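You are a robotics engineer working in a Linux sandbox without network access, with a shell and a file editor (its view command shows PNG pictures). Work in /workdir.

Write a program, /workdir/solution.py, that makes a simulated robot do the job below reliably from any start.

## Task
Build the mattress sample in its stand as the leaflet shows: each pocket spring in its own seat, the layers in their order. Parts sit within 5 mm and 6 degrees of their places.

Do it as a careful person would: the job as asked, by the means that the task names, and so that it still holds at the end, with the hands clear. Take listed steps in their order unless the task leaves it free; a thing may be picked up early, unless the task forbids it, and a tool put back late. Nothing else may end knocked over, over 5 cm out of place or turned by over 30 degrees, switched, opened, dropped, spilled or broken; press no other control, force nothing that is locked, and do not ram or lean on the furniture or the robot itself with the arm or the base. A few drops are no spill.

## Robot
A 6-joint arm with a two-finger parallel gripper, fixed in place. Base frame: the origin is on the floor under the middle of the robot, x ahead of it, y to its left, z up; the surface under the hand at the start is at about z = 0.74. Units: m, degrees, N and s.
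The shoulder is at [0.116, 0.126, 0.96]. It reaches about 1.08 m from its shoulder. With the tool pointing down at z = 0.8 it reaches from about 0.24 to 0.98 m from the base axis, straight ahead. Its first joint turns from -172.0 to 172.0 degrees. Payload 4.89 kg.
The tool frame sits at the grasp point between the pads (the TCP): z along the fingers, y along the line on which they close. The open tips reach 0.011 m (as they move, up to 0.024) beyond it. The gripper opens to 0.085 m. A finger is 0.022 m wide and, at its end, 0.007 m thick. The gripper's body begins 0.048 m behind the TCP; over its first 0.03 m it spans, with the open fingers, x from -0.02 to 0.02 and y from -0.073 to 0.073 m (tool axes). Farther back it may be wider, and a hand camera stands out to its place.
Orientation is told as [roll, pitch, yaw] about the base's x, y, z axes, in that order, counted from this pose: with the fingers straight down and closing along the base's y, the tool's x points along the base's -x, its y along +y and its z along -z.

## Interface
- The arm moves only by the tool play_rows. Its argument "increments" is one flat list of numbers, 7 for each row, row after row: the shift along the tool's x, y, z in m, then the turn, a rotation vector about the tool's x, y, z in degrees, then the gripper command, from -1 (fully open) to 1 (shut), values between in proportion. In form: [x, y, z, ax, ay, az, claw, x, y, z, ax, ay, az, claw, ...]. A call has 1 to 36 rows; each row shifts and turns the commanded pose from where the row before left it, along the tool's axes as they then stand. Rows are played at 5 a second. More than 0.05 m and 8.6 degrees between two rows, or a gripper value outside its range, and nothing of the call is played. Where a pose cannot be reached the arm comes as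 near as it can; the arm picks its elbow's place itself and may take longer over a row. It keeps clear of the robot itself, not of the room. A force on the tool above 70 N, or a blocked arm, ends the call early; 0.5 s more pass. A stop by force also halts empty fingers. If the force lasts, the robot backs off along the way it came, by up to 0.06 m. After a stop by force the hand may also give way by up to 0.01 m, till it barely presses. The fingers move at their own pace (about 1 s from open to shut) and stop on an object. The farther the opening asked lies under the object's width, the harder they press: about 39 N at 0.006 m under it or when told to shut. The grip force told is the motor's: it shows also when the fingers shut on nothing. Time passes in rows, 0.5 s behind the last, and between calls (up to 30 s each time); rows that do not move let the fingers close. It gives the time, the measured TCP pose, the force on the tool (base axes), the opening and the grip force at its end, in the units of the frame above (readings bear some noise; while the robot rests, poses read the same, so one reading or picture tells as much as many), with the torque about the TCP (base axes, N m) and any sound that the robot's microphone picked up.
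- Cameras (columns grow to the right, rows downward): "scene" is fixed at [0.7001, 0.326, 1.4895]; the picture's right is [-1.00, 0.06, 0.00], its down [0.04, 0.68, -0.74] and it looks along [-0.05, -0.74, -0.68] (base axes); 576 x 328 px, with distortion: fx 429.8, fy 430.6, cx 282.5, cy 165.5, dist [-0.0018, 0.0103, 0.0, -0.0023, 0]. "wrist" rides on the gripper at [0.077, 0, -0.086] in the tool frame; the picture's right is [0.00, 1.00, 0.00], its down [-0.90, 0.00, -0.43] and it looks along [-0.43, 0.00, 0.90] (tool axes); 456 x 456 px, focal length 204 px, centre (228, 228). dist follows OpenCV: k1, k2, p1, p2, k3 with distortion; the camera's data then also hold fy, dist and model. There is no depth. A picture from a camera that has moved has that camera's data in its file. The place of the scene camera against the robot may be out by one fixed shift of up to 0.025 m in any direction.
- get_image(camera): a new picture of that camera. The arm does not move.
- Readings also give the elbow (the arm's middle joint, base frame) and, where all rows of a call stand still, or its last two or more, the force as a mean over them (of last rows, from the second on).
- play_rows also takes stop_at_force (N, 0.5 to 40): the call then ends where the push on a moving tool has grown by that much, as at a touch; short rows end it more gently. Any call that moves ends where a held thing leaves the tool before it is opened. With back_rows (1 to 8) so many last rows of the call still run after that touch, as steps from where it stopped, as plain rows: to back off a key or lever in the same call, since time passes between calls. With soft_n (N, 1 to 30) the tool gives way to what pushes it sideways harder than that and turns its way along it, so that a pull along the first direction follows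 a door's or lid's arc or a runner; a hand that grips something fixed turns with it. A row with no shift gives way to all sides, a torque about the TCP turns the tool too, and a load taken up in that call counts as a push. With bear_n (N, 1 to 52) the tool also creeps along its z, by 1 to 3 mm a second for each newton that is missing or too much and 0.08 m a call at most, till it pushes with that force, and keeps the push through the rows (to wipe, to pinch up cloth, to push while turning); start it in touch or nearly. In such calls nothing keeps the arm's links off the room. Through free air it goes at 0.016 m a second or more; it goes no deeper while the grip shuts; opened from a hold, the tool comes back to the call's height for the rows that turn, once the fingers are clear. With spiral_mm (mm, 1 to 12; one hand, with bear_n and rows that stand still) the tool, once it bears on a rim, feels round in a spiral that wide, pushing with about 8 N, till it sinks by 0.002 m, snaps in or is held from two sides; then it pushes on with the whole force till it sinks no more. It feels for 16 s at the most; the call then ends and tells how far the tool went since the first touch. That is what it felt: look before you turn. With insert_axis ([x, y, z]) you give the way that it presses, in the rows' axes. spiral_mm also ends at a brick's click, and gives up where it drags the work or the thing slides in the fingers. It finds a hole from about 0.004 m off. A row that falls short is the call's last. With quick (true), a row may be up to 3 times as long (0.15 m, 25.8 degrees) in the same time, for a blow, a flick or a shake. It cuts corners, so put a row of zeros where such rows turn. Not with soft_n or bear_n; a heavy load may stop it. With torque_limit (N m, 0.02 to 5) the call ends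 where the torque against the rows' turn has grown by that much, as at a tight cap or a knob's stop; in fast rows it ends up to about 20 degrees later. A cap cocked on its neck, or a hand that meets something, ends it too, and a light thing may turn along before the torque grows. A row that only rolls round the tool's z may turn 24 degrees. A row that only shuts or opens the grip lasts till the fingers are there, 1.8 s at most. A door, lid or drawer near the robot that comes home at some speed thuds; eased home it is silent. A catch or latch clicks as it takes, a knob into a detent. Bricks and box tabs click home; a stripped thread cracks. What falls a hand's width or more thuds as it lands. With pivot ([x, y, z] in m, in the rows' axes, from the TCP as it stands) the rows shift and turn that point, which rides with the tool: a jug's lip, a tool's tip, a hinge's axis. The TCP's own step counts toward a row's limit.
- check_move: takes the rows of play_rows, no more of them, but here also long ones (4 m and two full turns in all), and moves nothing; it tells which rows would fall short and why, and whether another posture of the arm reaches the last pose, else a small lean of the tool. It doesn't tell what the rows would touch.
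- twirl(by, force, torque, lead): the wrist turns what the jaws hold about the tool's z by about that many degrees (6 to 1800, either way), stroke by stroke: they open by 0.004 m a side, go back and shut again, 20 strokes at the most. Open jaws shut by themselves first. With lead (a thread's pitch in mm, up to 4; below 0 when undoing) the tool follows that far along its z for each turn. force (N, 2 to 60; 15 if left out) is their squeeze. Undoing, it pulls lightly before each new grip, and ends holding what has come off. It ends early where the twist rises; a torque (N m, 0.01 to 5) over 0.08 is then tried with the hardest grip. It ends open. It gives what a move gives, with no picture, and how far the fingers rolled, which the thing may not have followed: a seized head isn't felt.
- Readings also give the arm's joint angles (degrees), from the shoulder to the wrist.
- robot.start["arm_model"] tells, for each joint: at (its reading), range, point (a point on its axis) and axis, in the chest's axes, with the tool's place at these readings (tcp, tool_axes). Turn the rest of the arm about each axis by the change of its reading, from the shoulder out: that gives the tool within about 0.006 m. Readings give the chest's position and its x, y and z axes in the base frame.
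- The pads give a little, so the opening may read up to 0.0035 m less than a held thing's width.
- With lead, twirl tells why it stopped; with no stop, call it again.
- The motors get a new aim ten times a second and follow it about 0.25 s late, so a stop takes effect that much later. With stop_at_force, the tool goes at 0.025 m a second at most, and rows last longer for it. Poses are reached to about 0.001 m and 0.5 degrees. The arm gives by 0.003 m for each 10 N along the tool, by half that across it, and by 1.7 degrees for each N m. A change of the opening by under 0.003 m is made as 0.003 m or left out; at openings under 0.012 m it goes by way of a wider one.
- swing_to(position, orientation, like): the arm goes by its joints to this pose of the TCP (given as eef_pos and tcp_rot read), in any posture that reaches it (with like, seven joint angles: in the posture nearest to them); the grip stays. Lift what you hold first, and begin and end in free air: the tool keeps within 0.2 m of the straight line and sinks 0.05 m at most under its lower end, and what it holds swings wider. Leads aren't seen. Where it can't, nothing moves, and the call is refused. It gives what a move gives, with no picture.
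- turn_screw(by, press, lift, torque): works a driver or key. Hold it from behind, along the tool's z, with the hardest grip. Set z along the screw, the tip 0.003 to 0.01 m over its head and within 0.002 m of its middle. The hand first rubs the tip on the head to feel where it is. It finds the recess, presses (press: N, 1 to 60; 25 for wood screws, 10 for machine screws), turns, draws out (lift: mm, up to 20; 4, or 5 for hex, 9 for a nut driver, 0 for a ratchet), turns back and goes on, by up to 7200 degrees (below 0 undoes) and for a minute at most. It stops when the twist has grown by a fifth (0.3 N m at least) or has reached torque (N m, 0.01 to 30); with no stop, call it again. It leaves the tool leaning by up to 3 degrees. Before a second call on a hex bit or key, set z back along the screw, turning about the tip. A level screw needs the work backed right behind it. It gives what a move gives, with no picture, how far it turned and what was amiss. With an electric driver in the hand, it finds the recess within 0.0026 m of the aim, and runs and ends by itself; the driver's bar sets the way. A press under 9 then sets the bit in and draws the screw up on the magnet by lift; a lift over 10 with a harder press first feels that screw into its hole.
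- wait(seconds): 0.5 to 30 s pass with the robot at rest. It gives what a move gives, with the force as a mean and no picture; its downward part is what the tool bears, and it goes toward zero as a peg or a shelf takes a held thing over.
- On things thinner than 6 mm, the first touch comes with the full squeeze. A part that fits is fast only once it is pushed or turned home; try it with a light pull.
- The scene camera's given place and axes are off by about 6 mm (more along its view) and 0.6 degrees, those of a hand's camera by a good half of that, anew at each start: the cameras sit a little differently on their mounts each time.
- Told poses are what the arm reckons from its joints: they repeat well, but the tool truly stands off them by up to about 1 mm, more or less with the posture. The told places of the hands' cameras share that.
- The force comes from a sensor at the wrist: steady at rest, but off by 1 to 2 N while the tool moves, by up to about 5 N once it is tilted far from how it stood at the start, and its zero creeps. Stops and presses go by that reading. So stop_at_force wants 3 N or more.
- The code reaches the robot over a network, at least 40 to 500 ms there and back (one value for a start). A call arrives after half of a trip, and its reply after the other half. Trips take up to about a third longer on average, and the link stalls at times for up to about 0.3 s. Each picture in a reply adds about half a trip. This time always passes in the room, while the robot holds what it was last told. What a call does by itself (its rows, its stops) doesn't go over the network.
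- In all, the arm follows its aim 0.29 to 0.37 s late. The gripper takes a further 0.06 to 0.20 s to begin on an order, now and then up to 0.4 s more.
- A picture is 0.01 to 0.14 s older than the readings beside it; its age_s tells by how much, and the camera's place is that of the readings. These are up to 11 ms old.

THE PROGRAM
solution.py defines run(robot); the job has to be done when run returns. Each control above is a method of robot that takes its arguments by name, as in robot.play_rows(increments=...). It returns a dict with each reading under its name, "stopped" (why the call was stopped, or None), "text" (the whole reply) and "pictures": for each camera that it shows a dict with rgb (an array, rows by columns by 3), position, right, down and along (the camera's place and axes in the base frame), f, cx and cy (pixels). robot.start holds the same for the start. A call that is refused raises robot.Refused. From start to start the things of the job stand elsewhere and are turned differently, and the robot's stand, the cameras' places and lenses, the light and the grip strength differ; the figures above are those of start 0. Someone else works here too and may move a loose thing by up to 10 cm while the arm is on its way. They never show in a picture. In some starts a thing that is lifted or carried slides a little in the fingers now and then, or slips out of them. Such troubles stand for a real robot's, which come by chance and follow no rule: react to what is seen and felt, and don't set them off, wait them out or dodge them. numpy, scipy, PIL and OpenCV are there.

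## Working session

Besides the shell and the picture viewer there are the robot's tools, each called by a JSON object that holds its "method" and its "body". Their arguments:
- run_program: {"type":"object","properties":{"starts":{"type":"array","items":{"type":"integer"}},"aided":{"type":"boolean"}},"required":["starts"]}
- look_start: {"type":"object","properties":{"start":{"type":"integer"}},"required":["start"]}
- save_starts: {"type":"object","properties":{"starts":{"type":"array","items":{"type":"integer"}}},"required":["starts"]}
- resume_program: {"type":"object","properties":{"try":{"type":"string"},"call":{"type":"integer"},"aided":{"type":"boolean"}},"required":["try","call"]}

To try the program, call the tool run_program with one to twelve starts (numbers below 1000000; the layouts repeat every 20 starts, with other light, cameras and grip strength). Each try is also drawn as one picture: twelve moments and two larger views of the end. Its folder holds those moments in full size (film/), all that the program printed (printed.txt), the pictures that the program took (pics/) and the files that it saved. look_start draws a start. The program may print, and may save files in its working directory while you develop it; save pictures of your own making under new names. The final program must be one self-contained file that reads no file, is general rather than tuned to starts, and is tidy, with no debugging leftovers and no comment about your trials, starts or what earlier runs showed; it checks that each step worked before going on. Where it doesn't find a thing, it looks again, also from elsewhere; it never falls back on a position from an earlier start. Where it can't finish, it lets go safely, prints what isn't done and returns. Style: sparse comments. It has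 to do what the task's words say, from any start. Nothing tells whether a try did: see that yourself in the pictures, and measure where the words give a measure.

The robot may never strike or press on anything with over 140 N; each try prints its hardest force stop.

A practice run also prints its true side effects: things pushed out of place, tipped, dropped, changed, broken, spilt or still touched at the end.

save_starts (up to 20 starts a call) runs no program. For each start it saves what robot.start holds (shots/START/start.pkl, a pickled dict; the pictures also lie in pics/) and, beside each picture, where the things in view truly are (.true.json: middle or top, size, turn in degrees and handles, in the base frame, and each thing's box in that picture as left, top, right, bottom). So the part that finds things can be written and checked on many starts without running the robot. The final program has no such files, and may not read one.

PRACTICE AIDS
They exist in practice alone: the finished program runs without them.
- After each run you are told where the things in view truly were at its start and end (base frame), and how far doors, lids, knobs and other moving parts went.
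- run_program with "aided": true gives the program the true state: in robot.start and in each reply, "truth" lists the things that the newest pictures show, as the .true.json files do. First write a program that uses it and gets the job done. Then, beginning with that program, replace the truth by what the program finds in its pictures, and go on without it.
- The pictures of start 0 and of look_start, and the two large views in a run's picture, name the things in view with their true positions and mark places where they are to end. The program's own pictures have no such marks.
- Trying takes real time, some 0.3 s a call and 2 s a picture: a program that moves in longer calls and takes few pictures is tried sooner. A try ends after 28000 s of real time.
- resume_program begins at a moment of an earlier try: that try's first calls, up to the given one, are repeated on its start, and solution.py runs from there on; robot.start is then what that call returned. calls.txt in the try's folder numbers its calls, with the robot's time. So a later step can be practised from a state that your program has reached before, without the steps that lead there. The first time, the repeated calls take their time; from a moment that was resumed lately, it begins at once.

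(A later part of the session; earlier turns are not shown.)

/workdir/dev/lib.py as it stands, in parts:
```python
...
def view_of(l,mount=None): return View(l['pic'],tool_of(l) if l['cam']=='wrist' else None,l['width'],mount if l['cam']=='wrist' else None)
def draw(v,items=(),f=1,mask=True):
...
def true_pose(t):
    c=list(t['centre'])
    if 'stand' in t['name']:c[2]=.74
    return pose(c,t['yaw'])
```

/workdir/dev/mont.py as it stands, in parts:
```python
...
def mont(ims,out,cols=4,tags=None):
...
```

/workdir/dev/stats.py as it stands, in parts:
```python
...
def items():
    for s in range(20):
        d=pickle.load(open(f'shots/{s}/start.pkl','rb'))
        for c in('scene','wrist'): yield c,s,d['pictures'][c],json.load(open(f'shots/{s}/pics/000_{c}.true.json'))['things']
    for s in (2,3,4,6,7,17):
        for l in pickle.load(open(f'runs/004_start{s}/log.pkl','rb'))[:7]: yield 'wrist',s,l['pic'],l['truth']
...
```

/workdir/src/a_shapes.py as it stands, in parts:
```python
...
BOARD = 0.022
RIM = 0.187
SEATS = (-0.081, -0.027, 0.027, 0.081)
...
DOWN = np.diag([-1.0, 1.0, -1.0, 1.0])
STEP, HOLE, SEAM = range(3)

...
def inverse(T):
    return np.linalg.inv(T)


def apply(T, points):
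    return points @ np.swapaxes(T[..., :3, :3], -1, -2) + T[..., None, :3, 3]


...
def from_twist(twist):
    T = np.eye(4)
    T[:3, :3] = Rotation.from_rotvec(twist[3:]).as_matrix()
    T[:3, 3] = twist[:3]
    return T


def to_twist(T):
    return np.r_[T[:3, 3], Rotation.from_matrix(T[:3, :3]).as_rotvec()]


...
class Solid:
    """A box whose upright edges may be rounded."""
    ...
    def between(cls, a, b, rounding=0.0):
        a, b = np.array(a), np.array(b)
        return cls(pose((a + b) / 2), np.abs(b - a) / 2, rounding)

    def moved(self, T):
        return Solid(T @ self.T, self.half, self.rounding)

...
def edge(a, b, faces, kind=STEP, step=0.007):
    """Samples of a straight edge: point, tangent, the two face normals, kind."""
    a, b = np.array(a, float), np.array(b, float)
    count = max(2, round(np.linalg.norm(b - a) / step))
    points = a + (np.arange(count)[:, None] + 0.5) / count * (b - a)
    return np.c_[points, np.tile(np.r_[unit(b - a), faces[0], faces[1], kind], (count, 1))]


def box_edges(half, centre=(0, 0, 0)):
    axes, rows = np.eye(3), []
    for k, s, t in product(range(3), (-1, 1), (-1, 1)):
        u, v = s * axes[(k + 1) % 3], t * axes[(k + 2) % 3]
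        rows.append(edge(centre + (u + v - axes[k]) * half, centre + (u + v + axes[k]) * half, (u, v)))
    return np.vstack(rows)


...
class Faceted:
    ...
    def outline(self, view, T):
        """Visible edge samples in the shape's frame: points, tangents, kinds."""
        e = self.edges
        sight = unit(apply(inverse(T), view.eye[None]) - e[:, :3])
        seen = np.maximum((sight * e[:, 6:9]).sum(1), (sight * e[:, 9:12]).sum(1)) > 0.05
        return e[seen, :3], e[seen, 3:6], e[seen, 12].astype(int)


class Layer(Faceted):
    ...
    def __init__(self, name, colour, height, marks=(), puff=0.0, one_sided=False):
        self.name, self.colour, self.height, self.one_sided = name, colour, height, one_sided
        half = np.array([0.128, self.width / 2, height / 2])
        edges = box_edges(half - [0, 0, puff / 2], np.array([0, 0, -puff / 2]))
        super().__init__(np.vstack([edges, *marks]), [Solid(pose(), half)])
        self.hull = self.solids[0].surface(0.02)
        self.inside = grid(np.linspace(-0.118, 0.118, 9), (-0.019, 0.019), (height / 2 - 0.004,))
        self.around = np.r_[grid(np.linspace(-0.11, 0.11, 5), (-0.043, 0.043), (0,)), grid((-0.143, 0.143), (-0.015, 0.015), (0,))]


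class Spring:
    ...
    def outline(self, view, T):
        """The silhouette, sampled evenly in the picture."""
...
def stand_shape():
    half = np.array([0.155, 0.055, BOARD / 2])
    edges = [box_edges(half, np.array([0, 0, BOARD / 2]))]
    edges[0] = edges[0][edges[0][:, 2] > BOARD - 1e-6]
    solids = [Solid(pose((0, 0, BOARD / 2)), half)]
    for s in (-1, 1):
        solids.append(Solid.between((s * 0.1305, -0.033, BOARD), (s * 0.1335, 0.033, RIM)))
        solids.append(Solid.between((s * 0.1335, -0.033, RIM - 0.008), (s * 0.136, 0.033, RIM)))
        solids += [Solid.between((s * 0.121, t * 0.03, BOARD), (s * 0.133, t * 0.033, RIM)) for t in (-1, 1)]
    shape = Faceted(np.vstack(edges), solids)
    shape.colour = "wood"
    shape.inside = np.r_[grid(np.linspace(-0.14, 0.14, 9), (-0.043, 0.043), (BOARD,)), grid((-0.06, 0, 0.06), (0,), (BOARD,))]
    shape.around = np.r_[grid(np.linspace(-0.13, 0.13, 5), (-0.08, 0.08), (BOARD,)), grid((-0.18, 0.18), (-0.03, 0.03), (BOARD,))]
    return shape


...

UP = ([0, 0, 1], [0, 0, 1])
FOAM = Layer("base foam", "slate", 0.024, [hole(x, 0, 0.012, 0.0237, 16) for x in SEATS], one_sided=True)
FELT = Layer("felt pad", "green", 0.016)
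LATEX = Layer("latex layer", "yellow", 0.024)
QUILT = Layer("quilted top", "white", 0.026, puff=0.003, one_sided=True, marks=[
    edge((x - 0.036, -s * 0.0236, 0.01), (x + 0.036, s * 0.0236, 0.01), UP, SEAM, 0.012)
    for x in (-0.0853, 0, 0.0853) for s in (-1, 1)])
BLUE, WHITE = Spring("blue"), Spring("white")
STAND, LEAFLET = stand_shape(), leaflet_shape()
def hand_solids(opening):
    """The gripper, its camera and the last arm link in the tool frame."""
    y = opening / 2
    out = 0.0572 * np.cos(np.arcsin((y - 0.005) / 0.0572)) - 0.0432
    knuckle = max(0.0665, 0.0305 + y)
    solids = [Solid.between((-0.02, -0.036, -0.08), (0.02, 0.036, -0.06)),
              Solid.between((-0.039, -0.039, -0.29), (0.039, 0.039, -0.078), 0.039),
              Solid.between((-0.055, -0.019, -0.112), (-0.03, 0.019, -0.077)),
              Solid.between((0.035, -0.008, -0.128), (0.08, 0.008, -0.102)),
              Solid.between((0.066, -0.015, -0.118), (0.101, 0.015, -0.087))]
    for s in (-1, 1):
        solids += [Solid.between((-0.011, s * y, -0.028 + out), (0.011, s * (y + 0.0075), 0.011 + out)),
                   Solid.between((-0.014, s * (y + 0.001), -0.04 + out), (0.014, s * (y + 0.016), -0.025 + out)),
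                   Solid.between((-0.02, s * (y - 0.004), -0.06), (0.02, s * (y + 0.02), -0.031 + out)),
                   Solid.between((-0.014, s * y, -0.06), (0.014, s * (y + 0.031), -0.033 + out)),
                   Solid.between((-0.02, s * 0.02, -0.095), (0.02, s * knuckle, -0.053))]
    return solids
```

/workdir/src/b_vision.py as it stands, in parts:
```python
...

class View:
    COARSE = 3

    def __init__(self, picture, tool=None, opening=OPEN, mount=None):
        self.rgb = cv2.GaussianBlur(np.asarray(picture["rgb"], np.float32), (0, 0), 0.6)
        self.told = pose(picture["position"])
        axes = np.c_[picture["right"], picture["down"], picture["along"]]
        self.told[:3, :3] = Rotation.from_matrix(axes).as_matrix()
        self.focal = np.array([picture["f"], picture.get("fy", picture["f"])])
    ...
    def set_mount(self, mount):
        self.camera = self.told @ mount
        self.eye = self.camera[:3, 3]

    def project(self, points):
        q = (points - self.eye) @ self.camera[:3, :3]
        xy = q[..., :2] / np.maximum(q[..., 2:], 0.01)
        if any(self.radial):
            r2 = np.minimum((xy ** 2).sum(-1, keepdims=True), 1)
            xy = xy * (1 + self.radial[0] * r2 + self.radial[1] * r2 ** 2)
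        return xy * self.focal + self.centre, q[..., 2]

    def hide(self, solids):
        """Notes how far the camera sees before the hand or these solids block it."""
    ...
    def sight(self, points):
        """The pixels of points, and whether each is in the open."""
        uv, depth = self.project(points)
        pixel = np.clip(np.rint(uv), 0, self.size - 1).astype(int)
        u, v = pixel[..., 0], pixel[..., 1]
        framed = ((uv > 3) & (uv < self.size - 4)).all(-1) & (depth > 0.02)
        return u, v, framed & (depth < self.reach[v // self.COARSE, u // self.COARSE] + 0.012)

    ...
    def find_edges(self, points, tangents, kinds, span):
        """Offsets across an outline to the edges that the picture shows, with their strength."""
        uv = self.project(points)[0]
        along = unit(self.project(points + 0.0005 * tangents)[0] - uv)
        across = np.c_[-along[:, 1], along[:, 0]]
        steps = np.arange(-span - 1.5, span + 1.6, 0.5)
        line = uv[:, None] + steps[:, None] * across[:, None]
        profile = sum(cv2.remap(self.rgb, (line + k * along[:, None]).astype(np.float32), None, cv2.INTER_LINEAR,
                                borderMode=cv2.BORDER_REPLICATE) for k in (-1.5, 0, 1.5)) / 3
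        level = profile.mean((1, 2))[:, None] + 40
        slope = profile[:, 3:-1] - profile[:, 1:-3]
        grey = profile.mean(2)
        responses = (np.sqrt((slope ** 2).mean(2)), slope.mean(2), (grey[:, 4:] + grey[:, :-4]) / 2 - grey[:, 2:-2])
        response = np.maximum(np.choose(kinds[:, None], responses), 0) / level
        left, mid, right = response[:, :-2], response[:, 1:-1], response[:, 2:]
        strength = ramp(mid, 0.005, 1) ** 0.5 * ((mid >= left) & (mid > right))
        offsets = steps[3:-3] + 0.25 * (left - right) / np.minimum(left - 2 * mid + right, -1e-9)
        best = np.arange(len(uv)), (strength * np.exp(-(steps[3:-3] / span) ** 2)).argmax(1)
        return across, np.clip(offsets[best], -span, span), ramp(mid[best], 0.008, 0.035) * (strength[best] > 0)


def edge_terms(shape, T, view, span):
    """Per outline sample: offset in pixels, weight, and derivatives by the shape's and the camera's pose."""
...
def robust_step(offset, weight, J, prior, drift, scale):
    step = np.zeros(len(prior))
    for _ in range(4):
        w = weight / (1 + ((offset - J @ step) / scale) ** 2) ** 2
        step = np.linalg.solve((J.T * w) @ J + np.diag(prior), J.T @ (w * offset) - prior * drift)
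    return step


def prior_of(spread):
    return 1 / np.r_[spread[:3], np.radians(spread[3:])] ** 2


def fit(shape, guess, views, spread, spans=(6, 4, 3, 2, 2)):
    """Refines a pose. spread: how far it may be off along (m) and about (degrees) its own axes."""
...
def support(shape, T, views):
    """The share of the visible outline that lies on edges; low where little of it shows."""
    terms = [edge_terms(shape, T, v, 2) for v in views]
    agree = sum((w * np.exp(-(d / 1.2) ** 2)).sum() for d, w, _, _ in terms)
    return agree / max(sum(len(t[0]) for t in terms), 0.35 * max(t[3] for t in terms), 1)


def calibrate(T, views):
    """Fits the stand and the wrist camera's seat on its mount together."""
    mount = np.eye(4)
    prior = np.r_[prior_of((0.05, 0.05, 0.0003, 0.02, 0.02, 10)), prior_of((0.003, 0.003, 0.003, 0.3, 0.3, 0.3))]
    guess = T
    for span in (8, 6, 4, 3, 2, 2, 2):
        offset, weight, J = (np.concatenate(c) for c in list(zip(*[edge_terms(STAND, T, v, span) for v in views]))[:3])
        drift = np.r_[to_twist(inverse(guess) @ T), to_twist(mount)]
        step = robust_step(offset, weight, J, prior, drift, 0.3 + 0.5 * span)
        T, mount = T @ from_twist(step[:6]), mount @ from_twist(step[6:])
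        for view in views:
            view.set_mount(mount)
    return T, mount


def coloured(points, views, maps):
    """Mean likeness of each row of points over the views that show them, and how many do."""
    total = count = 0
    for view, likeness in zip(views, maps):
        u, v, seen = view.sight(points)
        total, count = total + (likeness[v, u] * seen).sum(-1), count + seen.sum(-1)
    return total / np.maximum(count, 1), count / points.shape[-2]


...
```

View /workdir/pics/w.png

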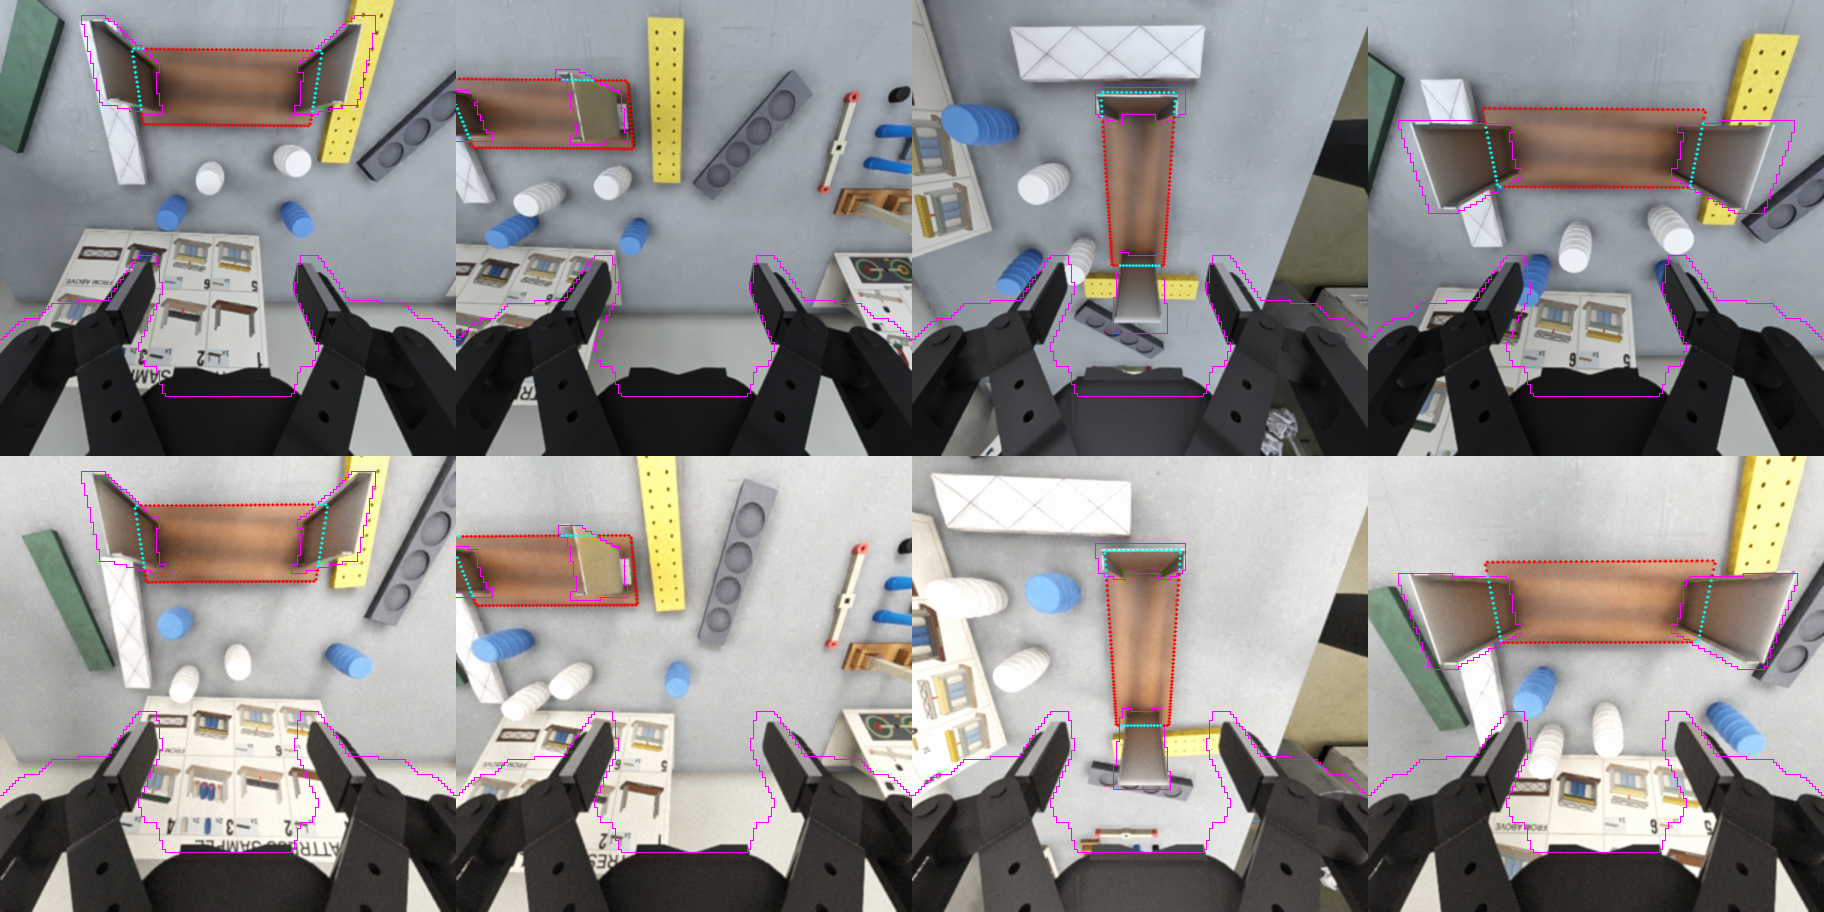

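View /workdir/runs/004_start4/film.png

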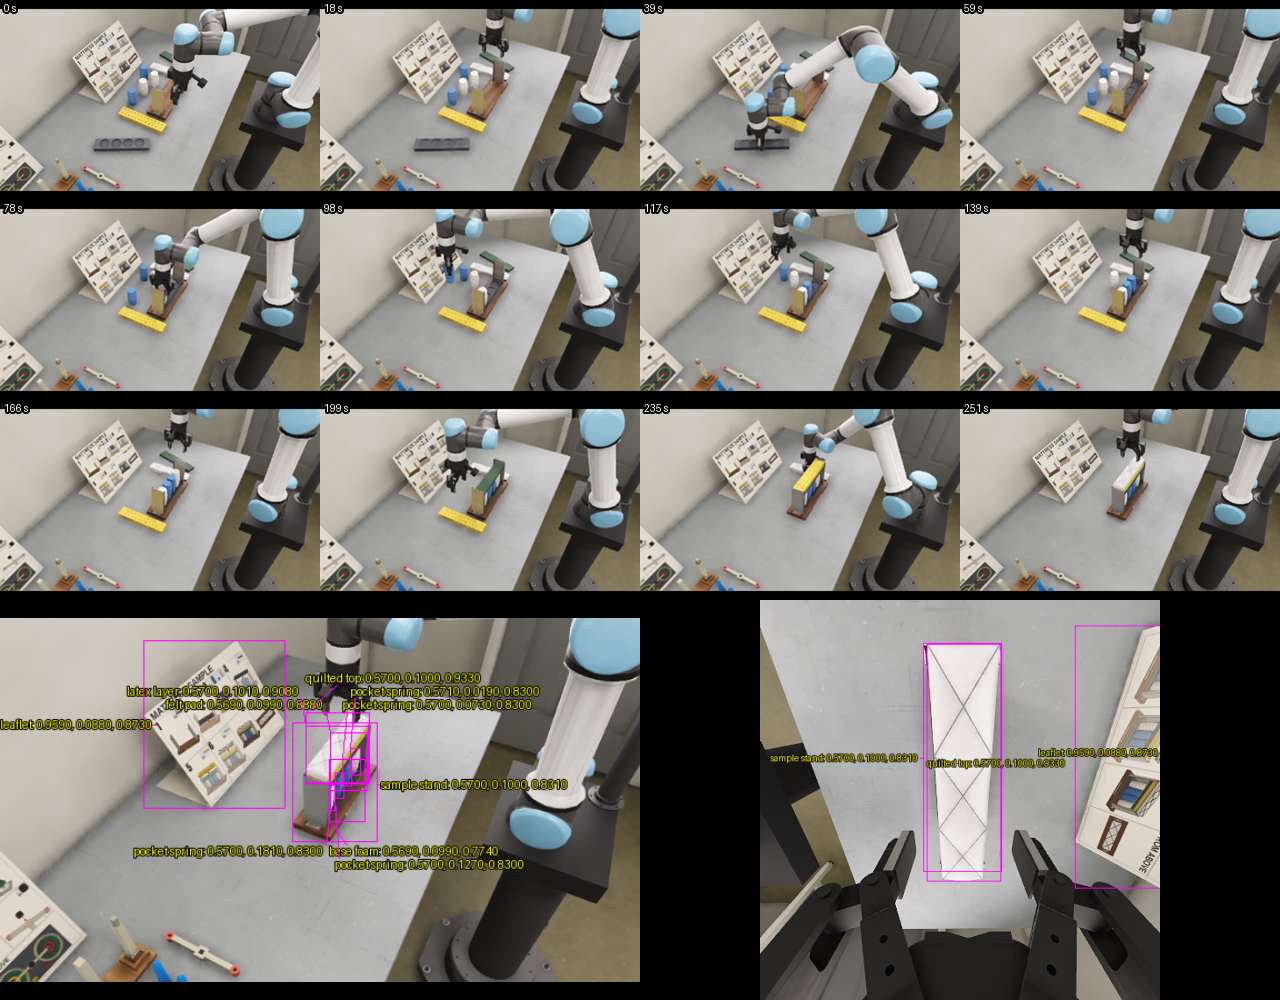

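```bash
cd /workdir && cat > dev/t_zoom.py <<'E'
from dev.lib import *
ims=[]
for s,i,box in ((4,3,None),(4,4,None),(4,5,None),(7,4,None),(17,3,None),(2,5,None)):
    L=pickle.load(open(f'runs/004_start{s}/log.pkl','rb'))
    S=true_pose([t for t in L[4]['truth'] if 'stand' in t['name']][0])
    v=view_of(L[i])
    for sg in (-1,1):
        uv=v.project(apply(S,np.array([[sg*.134,0,.13]])))[0][0]
        im=cv2.getRectSubPix(np.ascontiguousarray(L[i]['pic']['rgb'][:,:,::-1]),(130,130),tuple(map(float,np.clip(uv,65,390))))
        ims.append(cv2.resize(im,None,fx=3,fy=3,interpolation=cv2.INTER_CUBIC))
mont(ims,'pics/w.png')
for s in range(0,20,3):
    st=pickle.load(open(f'shots/{s}/start.pkl','rb'))
    print(s,st['eef_pos'],st['tcp_rot'],st['chest position'],np.round(st['chest axes'][0],4),np.round(st['arm_model']['point'][:2],4).tolist(),np.round(st['pictures']['scene']['position'],2),st['pictures']['wrist']['f'])
print(st.keys(), st['pictures']['wrist'].keys())
E
python3 -m dev.t_zoom
```

```text
0 [0.5778, -0.0811, 1.0572] [0.0, 0.0, 0.0] [-0.0001, 0.0001, 0.96] [1. 0. 0.] [[0.06, 0.0, 0.0], [0.1156, 0.1263, 0.0]] [0.7  0.33 1.49] 204.2
3 [0.4909, -0.2343, 0.9952] [0.0, 0.0, 0.0] [-0.0001, -0.0001, 0.9601] [1. 0. 0.] [[0.06, 0.0, 0.0], [0.1565, 0.0986, 0.0]] [-0.22 -0.64  1.5 ] 204.2
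6 [0.3019, -0.4508, 1.0482] [0.0, 0.0, 0.0] [-0.0002, -0.0001, 0.9598] [1. 0. 0.] [[0.06, 0.0, 0.0], [0.1945, 0.031, 0.0]] [0.85 0.31 1.38] 204.2
9 [0.071, -0.4629, 1.038] [0.0, -0.1, -0.2] [0.0002, 0.0001, 0.9599] [ 1. -0.  0.] [[0.06, 0.0, 0.0], [0.193, -0.0369, 0.0]] [ 0.69 -0.12  1.9 ] 204.2
12 [0.3521, -0.3666, 1.02] [0.1, 0.0, 0.1] [0.0002, 0.0, 0.9601] [1. 0. 0.] [[0.06, 0.0, 0.0], [0.188, 0.0515, 0.0]] [0.77 0.74 1.55] 204.2
15 [0.2601, -0.3887, 1.066] [0.0, 0.1, -0.2] [-0.0001, -0.0, 0.9601] [1. 0. 0.] [[0.06, 0.0, 0.0], [0.1961, 0.0227, 0.0]] [ 0.91 -0.32  1.47] 204.2
18 [0.539, 0.1528, 0.9959] [0.2, 0.1, 0.1] [0.0001, 0.0001, 0.9599] [1. 0. 0.] [[0.06, 0.0, 0.0], [0.0549, 0.1379, 0.0]] [0.63 0.35 1.53] 204.2
dict_keys(['stopped', 'text', 'time', 'eef_pos', 'tcp_rot', 'ft_force', 'ft_torque', 'width', 'grasp_force', 'joint angles', 'elbow', 'chest position', 'chest axes', 'pictures', 'arm_model']) dict_keys(['position', 'right', 'down', 'along', 'f', 'cx', 'cy', 'age_s', 'rgb'])
```

View /workdir/pics/w.png

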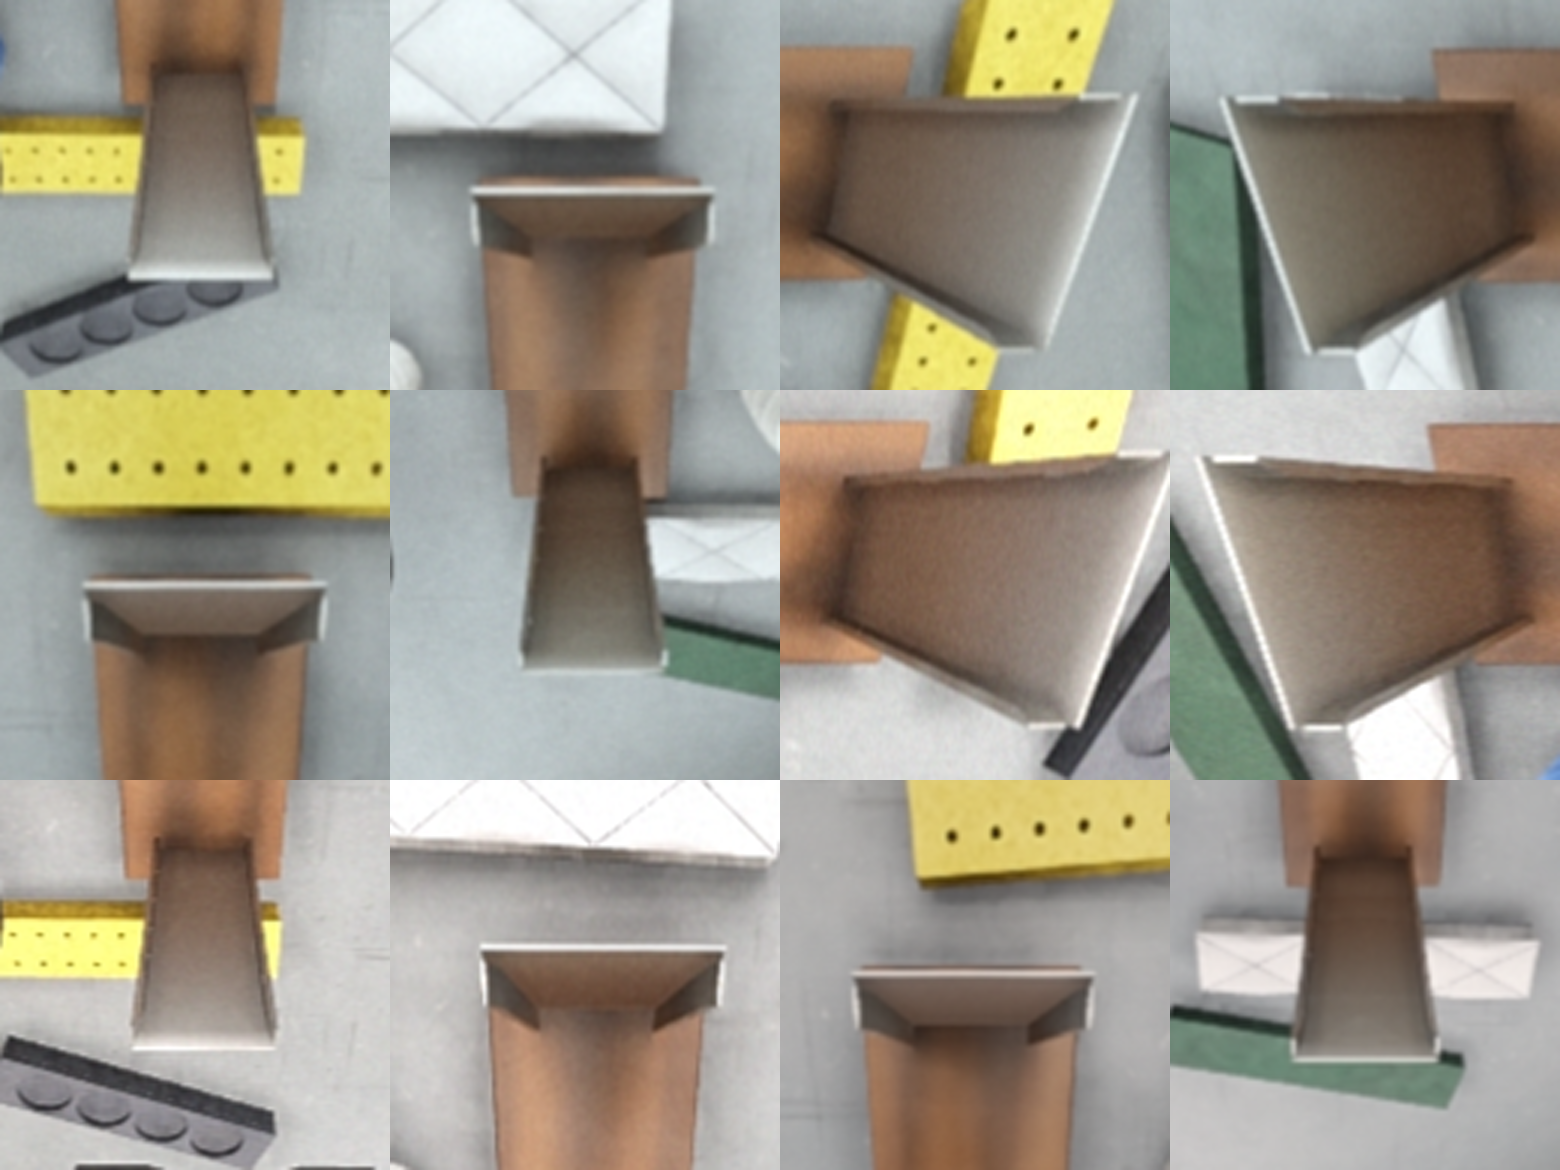

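```bash
cd /workdir && python3 - <<'E'
import re
p='src/a_shapes.py';s=open(p).read()
s=s.replace("STEP, HOLE, SEAM = range(3)","STEP, HOLE, SEAM, RIDGE = range(4)\nUP = ([0, 0, 1], [0, 0, 1])")
s=s.replace("UP = ([0, 0, 1], [0, 0, 1])\nFOAM","FOAM")
s=s.replace("""    for s in (-1, 1):
        solids.append(Solid.between((s * 0.1305""","""    for s in (-1, 1):
        edges.append(edge((s * 0.135, -0.031, RIM), (s * 0.135, 0.031, RIM), UP, RIDGE, 0.004))
        edges += [edge((s * 0.123, t * 0.0335, RIM), (s * 0.131, t * 0.0335, RIM), UP, RIDGE, 0.003) for t in (-1, 1)]
        solids.append(Solid.between((s * 0.1305""")
s=s.replace("Solid.between((-0.02, -0.036, -0.08), (0.02, 0.036, -0.06))","Solid.between((-0.02, -0.036, -0.08), (0.02, 0.036, -0.05))")
open(p,'w').write(s)
p='src/b_vision.py';s=open(p).read()
s=s.replace("""        responses = (np.sqrt((slope ** 2).mean(2)), slope.mean(2), (grey[:, 4:] + grey[:, :-4]) / 2 - grey[:, 2:-2])
""","""        dip = (grey[:, 4:] + grey[:, :-4]) / 2 - grey[:, 2:-2]
        responses = (np.sqrt((slope ** 2).mean(2)), slope.mean(2), dip, -dip)
""")
a=s.index("def calibrate");b=s.index("def coloured")
s=s[:a]+'''def calibrate(shapes, guesses, views):
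    """Fits things that lie on the table and the wrist camera's seat on its mount together."""
    guesses = [*guesses, np.eye(4)]
    poses = list(guesses)
    prior = np.r_[np.tile(prior_of(FLAT), len(shapes)), prior_of((0.002, 0.002, 0.002, 0.25, 0.25, 0.25))]
    for span in (6, 4, 3, 2, 2, 2):
        terms = []
        for (k, shape), view in product(enumerate(shapes), views):
            view.set_mount(poses[-1])
            offset, weight, own, _ = edge_terms(shape, poses[k], view, span)
            J = np.zeros((len(own), len(prior)))
            J[:, 6 * k:6 * k + 6], J[:, -6:] = own[:, :6], own[:, 6:]
            terms.append((offset, weight, J))
        drift = np.concatenate([to_twist(inverse(g) @ T) for g, T in zip(guesses, poses)])
        step = robust_step(*map(np.concatenate, zip(*terms)), prior, drift, 0.3 + 0.5 * span)
        poses = [T @ from_twist(d) for T, d in zip(poses, step.reshape(-1, 6))]
    return poses[:-1], poses[-1]


'''+s[b:]
s=s.replace("class View:","FLAT = (0.03, 0.03, 0.0002, 0.03, 0.03, 10)\n\n\nclass View:")
open(p,'w').write(s)
E
cat > dev/t_cal.py <<'E'
from dev.lib import *
SH=[FOAM,WHITE,BLUE,BLUE,WHITE,FELT,LATEX,QUILT]
acc={}
M_={}
for s in (2,3,4,6,7,17):
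    L=pickle.load(open(f'runs/004_start{s}/log.pkl','rb'))[:6]
    S=true_pose([t for t in L[4]['truth'] if 'stand' in t['name']][0])
    P=[true_pose(t) for t in L[4]['truth'][:8]]
    V=[view_of(l) for l in L]
    for v in V: v.hide([x.moved(S) for x in STAND.solids[1:]]+[x.moved(T) for sh,T in zip(SH,P) if sh.round for x in sh.solids])
    for sh,G in (([STAND],[S]),([STAND,FOAM,FELT,LATEX],[S,P[0],P[5],P[6]])):
        T,M=calibrate(sh,G,V)
        d=to_twist(inverse(S)@T[0]);m=to_twist(M)
        per=np.array([to_twist(inverse(T[0])@fit(STAND,T[0],[v],(.01,.01,.0001,.01,.01,3)))[:2]*1000 for v in V])
        print(s,len(sh),d[:3]*1000,np.degrees(d[5]).round(2),'mount',m[:3]*1000,np.degrees(m[3:]),'per',per.std(0), [round(support(a,b,V),2) for a,b in zip(sh,T)],[(to_twist(inverse(g)@t)[:2]*1000).round(1).tolist() for g,t in zip(G[1:],T[1:])])
    M_[s]=(T[0],M)
    for a,b in zip(sh+[QUILT],T+[fit(QUILT,P[7],V,FLAT)]):
      for v in V:
        loc,tan,k=a.outline(v,b);seen=v.sight(apply(b,loc))[2]
        if seen.sum()<4: continue
        o,w,J,_=edge_terms(a,b,v,2);loc=loc[seen];tan=tan[seen];k=k[seen]
        for i in range(len(o)):
            ax=np.abs(tan[i]).argmax()
            key=(getattr(a,'name','stand'),int(k[i]),int(ax) if k[i] in(0,3) else 0,round(loc[i,2],3) if ax!=2 else 'v')
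            if ax==2 or k[i] in (1,2):continue
            j=1-ax
            acc.setdefault(key,[]).append((o[i],w[i],J[i,j]*np.sign(loc[i,j]),J[i,2]))
for k,r in sorted(acc.items()):
    r=np.array(r);x=robust_step(r[:,0],r[:,1],r[:,2:],np.array([1e3,1e5]),np.zeros(2),.7)
    print(k,len(r),'out,up mm',x*1000,'mad',np.median(abs(r[:,0]-r[:,2:]@x)).round(2),r[:,1].mean().round(2))
pickle.dump(M_,open('dev/mounts.pkl','wb'))
E
python3 -m dev.t_cal
```

```text
2 1 [-0.95 -0.21 -0.06] 0.05 mount [-1.64 -1.62 -7.71] [-0.23  0.31  0.19] per [1.77 0.39] [np.float64(0.72)] []
2 4 [0.98 0.02 0.14] -0.01 mount [-0.27 -1.95 -3.83] [-0.05  0.15  0.12] per [2.95 0.23] [np.float64(0.74), np.float64(0.91), np.float64(0.89), np.float64(0.93)] [[-0.6, -0.4], [-0.8, -1.3], [-1.1, -0.7]]
3 1 [-1.39 -0.24 -0.06] -0.02 mount [-0.09  0.33 -6.63] [-0.42  0.45 -0.15] per [1.52 0.24] [np.float64(0.7)] []
3 4 [ 1.19 -0.16  0.13] -0.0 mount [ 0.95 -0.97 -3.68] [-0.38  0.3  -0.24] per [2.17 0.29] [np.float64(0.72), np.float64(0.9), np.float64(0.89), np.float64(0.91)] [[-0.7, -0.2], [-0.8, 1.2], [-0.2, -0.6]]
4 1 [ 1.09  0.54 -0.01] 0.04 mount [-2.61 -2.23 -1.81] [-0.02 -0.01  0.05] per [2.29 0.15] [np.float64(0.71)] []
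4 4 [0.93 0.45 0.24] -0.02 mount [-2.83 -2.94 -3.2 ] [-0.18  0.01  0.11] per [2.35 0.26] [np.float64(0.71), np.float64(0.9), np.float64(0.89), np.float64(0.9)] [[0.1, 0.8], [-0.3, 1.8], [-0.1, -1.2]]
6 1 [-1.52  0.94 -0.02] -0.07 mount [-1.17  2.61 -1.01] [0.21 0.31 0.49] per [1.47 0.19] [np.float64(0.75)] []
6 4 [-2.11  1.01 -0.25] -0.02 mount [0.15 2.12 2.  ] [0.35 0.11 0.35] per [2.49 0.09] [np.float64(0.72), np.float64(0.92), np.float64(0.94), np.float64(0.94)] [[1.2, 0.2], [0.1, -1.6], [0.8, -0.8]]
7 1 [-0.28 -1.19 -0.01] 0.11 mount [-3.15  0.48 -0.82] [-0.2   0.06  0.23] per [1.71 0.37] [np.float64(0.71)] []
7 4 [ 2.23 -0.24  0.05] 0.08 mount [-1.39  0.45  5.43] [ 0.2  -0.23 -0.03] per [2.9  0.17] [np.float64(0.69), np.float64(0.88), np.float64(0.85), np.float64(0.92)] [[-0.9, 1.0], [0.6, 0.6], [-0.2, 1.0]]
17 1 [ 1.99 -0.8  -0.06] -0.05 mount [-2.08  3.75 -5.03] [-0.31 -0.42 -0.27] per [1.87 0.11] [np.float64(0.73)] []
17 4 [ 2.98 -0.87  0.01] -0.02 mount [-1.53  3.5  -1.06] [-0.   -0.45 -0.29] per [3.26 0.14] [np.float64(0.69), np.float64(0.92), np.float64(0.88), np.float64(0.92)] [[1.3, -0.9], [-0.4, 1.9], [-0.7, 0.9]]
('base foam', 0, 0, np.float64(-0.012)) 650 out,up mm [0.62 1.79] mad 0.13 1.0
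('base foam', 0, 0, np.float64(0.012)) 1264 out,up mm [-0.01 -0.32] mad 0.13 0.98
('base foam', 0, 1, np.float64(-0.012)) 45 out,up mm [-0.06  1.78] mad 0.14 1.0
('base foam', 0, 1, np.float64(0.012)) 264 out,up mm [ 0.08 -0.27] mad 0.16 0.96
('felt pad', 0, 0, np.float64(-0.008)) 645 out,up mm [0.92 2.64] mad 0.14 1.0
('felt pad', 0, 0, np.float64(0.008)) 1351 out,up mm [-0.32 -0.43] mad 0.14 1.0
('felt pad', 0, 1, np.float64(-0.008)) 38 out,up mm [-0.37  0.47] mad 0.21 1.0
('felt pad', 0, 1, np.float64(0.008)) 262 out,up mm [ 0.25 -0.42] mad 0.16 1.0
('latex layer', 0, 0, np.float64(-0.012)) 596 out,up mm [-0.23  1.59] mad 0.16 0.99
('latex layer', 0, 0, np.float64(0.012)) 1580 out,up mm [-0.02 -0.42] mad 0.11 1.0
('latex layer', 0, 1, np.float64(0.012)) 341 out,up mm [-0.07 -0.32] mad 0.12 1.0
('quilted top', 0, 0, np.float64(-0.013)) 728 out,up mm [-0.61  1.56] mad 0.41 0.95
('quilted top', 0, 0, np.float64(0.01)) 1748 out,up mm [ 0.39 -1.12] mad 0.18 1.0
('quilted top', 0, 1, np.float64(-0.013)) 8 out,up mm [-0.01  0.  ] mad 0.13 0.88
('quilted top', 0, 1, np.float64(0.01)) 390 out,up mm [-0.05 -0.33] mad 0.14 1.0
('stand', 0, 0, np.float64(0.022)) 2897 out,up mm [ 0.56 -2.07] mad 0.16 1.0
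('stand', 0, 1, np.float64(0.022)) 321 out,up mm [-0.41  0.03] mad 0.43 0.95
('stand', 3, 0, np.float64(0.187)) 360 out,up mm [-0.73 -3.17] mad 0.46 0.54
('stand', 3, 1, np.float64(0.187)) 960 out,up mm [-0.1   0.11] mad 1.86 0.35
```

```bash
cd /workdir && python3 - <<'E'
p='src/a_shapes.py';s=open(p).read()
s=s.replace("edges = box_edges(half - [0, 0, puff / 2], np.array([0, 0, -puff / 2]))","edges = box_edges(half - [0, 0, puff / 2 + 0.0008], np.array([0, 0, 0.0005 - puff / 2]))")
open(p,'w').write(s)
E
cat > dev/t_geo.py <<'E'
from dev.lib import *
SH=[FOAM,WHITE,BLUE,BLUE,WHITE,FELT,LATEX,QUILT]
acc={}
full=STAND.edges.copy();ims=[]
for s in (2,3,4,6,7,17):
    L=pickle.load(open(f'runs/004_start{s}/log.pkl','rb'))[:6]
    S=true_pose([t for t in L[4]['truth'] if 'stand' in t['name']][0])
    P=[true_pose(t) for t in L[4]['truth'][:8]]
    V=[view_of(l) for l in L]
    for v in V: v.hide([x.moved(S) for x in STAND.solids[1:]]+[x.moved(T) for sh,T in zip(SH,P) if sh.round for x in sh.solids])
    STAND.edges=full[full[:,12]==0]
    T,M=calibrate([STAND,FOAM,FELT,LATEX],[S,P[0],P[5],P[6]],V);m=to_twist(M)
    print(s,to_twist(inverse(S)@T[0])[:2]*1000,m[:3]*1000,np.degrees(m[3:]))
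    STAND.edges=full
    a,b=STAND,T[0]
    if s==4: ims=[draw(v,[(a,b)],2,False)[:560] for v in V[2:]]
    for v in V:
        loc,tan,k=a.outline(v,b);seen=v.sight(apply(b,loc))[2]
        if seen.sum()<4: continue
        o,w,J,_=edge_terms(a,b,v,7);loc=loc[seen];tan=tan[seen];k=k[seen]
        for i in range(len(o)):
            ax=np.abs(tan[i]).argmax()
            key=(int(k[i]),int(ax))
            j=1-ax
            acc.setdefault(key,[]).append((o[i],w[i],J[i,j]*np.sign(loc[i,j]),J[i,2]))
for k,r in sorted(acc.items()):
    r=np.array(r);x=robust_step(r[:,0],r[:,1],r[:,2:],np.array([1e3,1e3]),np.zeros(2),2.)
    print(k,len(r),'out,up mm',x*1000,'mad',np.median(abs(r[:,0]-r[:,2:]@x)).round(2),r[:,1].mean().round(2))
mont(ims,'pics/w.png',2)
E
python3 -m dev.t_geo
```

```text
2 [0.99 0.05] [-0.13 -1.55 -3.8 ] [-0.01  0.13  0.11]
3 [ 1.05 -0.14] [ 1.2  -0.66 -3.63] [-0.35  0.27 -0.25]
4 [1.17 0.47] [-2.94 -2.9  -3.08] [-0.18  0.02  0.09]
6 [1.02 0.96] [0.16 1.85 2.28] [0.35 0.11 0.35]
7 [-1.09 -0.33] [-2.03 -0.17  5.52] [ 0.14 -0.15 -0.01]
17 [-1.14 -0.81] [-2.06  3.08 -0.86] [-0.05 -0.4  -0.26]
(0, 0) 2894 out,up mm [ 0.28 -0.97] mad 0.16 1.0
(0, 1) 323 out,up mm [-0.35 -0.26] mad 0.35 1.0
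(3, 0) 360 out,up mm [-0.74 -4.47] mad 0.37 0.82
(3, 1) 960 out,up mm [-2.27 -4.47] mad 0.34 0.91
```

View /workdir/pics/w.png

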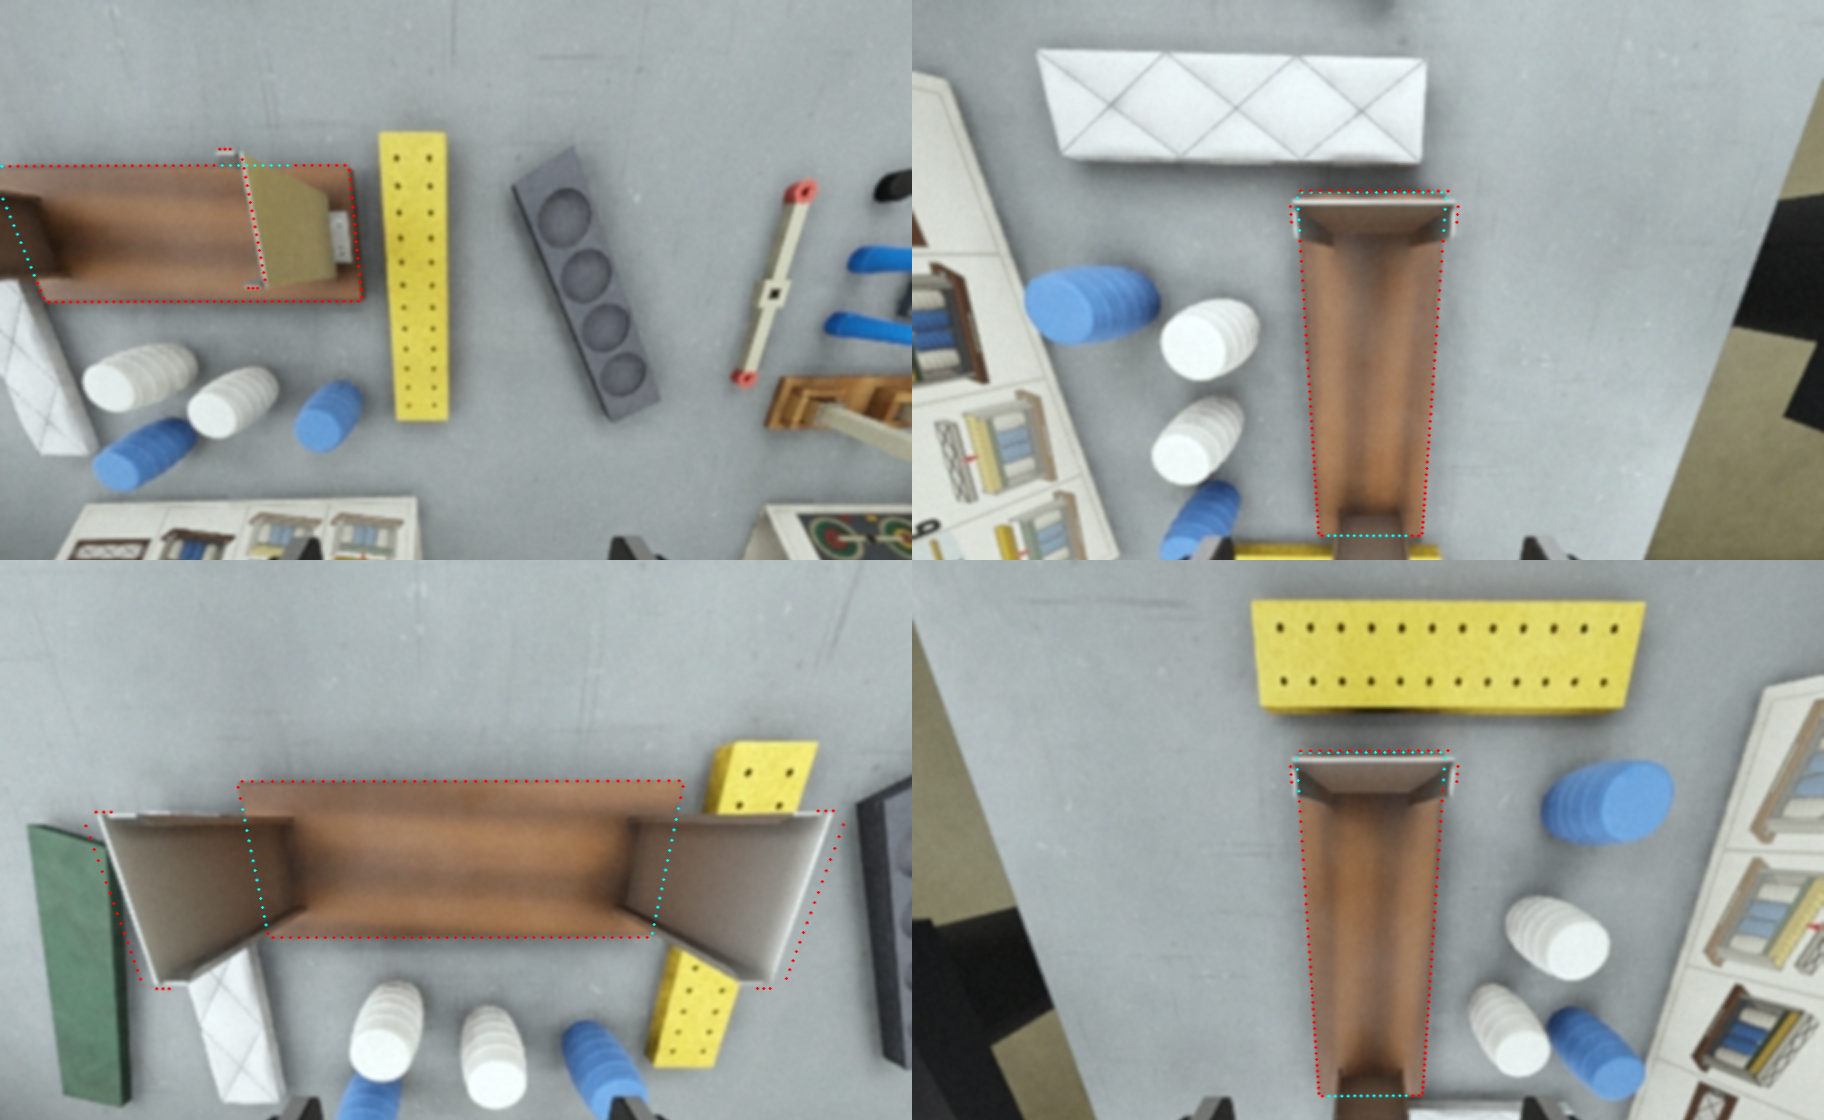

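```bash
cd /workdir && python3 - <<'E'
p='src/a_shapes.py';s=open(p).read()
s=s.replace("RIM = 0.187","RIM = 0.182")
s=s.replace("(s * 0.135, -0.031, RIM), (s * 0.135, 0.031, RIM)","(s * 0.1325, -0.031, RIM), (s * 0.1325, 0.031, RIM)")
s=s.replace("(s * 0.123, t * 0.0335, RIM), (s * 0.131, t * 0.0335, RIM)","(s * 0.121, t * 0.0325, RIM), (s * 0.13, t * 0.0325, RIM)")
s=s.replace("""        solids.append(Solid.between((s * 0.1305, -0.033, BOARD), (s * 0.1335, 0.033, RIM)))
        solids.append(Solid.between((s * 0.1335, -0.033, RIM - 0.008), (s * 0.136, 0.033, RIM)))
        solids += [Solid.between((s * 0.121, t * 0.03, BOARD), (s * 0.133, t * 0.033, RIM)) for t in (-1, 1)]
""","""        solids.append(Solid.between((s * 0.131, -0.034, BOARD), (s * 0.134, 0.034, RIM)))
        solids += [Solid.between((s * 0.119, t * 0.031, BOARD), (s * 0.134, t * 0.034, RIM)) for t in (-1, 1)]
""")
s=s.replace("edges = [box_edges(half, np.array([0, 0, BOARD / 2]))]\n    edges[0] = edges[0][edges[0][:, 2] > BOARD - 1e-6]","edges = [box_edges(half, np.array([0, 0, BOARD / 2 - 0.0005]))]\n    edges[0] = edges[0][edges[0][:, 2] > BOARD - 0.001]")
open(p,'w').write(s)
E
python3 -m dev.t_cal | cut -c1-110 | grep -v "^(.[bflq]"; sed -i 's/STAND.edges=full\[full\[:,12\]==0\]/pass/' dev/t_geo.py;  python3 -m dev.t_geo
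```

```text
2 1 [ 0.93 -0.09 -0.02] -0.01 mount [-0.22 -1.79 -3.05] [0.04 0.15 0.15] per [0.1 0.1] [np.float64(0.93)] []
2 4 [0.96 0.02 0.32] -0.01 mount [-0.07 -1.78 -3.6 ] [-0.02  0.13  0.12] per [0.09 0.18] [np.float64(0.93), np
3 1 [ 1.15 -0.3  -0.02] -0.01 mount [ 1.37 -0.68 -2.78] [-0.27  0.25 -0.26] per [0.08 0.16] [np.float64(0.93)]
3 4 [ 1.14 -0.14  0.3 ] -0.01 mount [ 1.3  -0.78 -3.36] [-0.35  0.26 -0.25] per [0.07 0.25] [np.float64(0.93),
4 1 [ 1.02  0.43 -0.01] 0.03 mount [-2.67 -3.39 -2.32] [-0.18  0.01  0.08] per [0.2  0.16] [np.float64(0.9)] [
4 4 [1.05 0.43 0.38] 0.02 mount [-2.87 -3.26 -2.89] [-0.2   0.02  0.1 ] per [0.17 0.17] [np.float64(0.9), np.f
6 1 [1.12 0.95 0.02] 0.02 mount [0.12 1.39 2.97] [0.34 0.12 0.35] per [0.19 0.11] [np.float64(0.94)] []
6 4 [1.15 0.96 0.33] 0.01 mount [0.08 1.57 2.55] [0.33 0.12 0.35] per [0.15 0.12] [np.float64(0.94), np.float6
7 1 [-1.23 -0.44  0.05] 0.1 mount [-1.73  0.1   6.05] [ 0.22 -0.2  -0.02] per [0.18 0.14] [np.float64(0.92)] [
7 4 [-1.22 -0.36  0.17] 0.1 mount [-1.97 -0.07  5.78] [ 0.16 -0.16 -0.01] per [0.18 0.2 ] [np.float64(0.92), n
17 1 [-0.56 -0.64 -0.02] -0.04 mount [-2.89  2.68 -0.79] [-0.13 -0.32 -0.22] per [0.23 0.14] [np.float64(0.94)
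17 4 [-0.61 -0.71 -0.02] -0.04 mount [-2.59  2.86 -0.73] [-0.08 -0.35 -0.25] per [0.25 0.08] [np.float64(0.94)
('stand', 0, 0, np.float64(0.022)) 2867 out,up mm [ 0.58 -2.42] mad 0.15 1.0
('stand', 0, 1, np.float64(0.022)) 312 out,up mm [-0.62  0.23] mad 0.19 0.99
('stand', 3, 0, np.float64(0.182)) 360 out,up mm [0.15 0.18] mad 0.18 0.98
('stand', 3, 1, np.float64(0.182)) 960 out,up mm [ 0.13 -0.07] mad 0.18 1.0
2 [0.96 0.02] [-0.07 -1.78 -3.6 ] [-0.02  0.13  0.12]
3 [ 1.14 -0.14] [ 1.3  -0.78 -3.36] [-0.35  0.26 -0.25]
4 [1.05 0.43] [-2.87 -3.26 -2.89] [-0.2   0.02  0.1 ]
6 [1.15 0.96] [0.08 1.57 2.55] [0.33 0.12 0.35]
7 [-1.22 -0.36] [-1.97 -0.07  5.78] [ 0.16 -0.16 -0.01]
17 [-0.61 -0.71] [-2.59  2.86 -0.73] [-0.08 -0.35 -0.25]
(0, 0) 2867 out,up mm [ 0.3  -1.08] mad 0.16 1.0
(0, 1) 312 out,up mm [-0.43 -0.07] mad 0.39 1.0
(3, 0) 360 out,up mm [0.15 0.14] mad 0.18 0.98
(3, 1) 960 out,up mm [ 0.13 -0.07] mad 0.18 1.0
```

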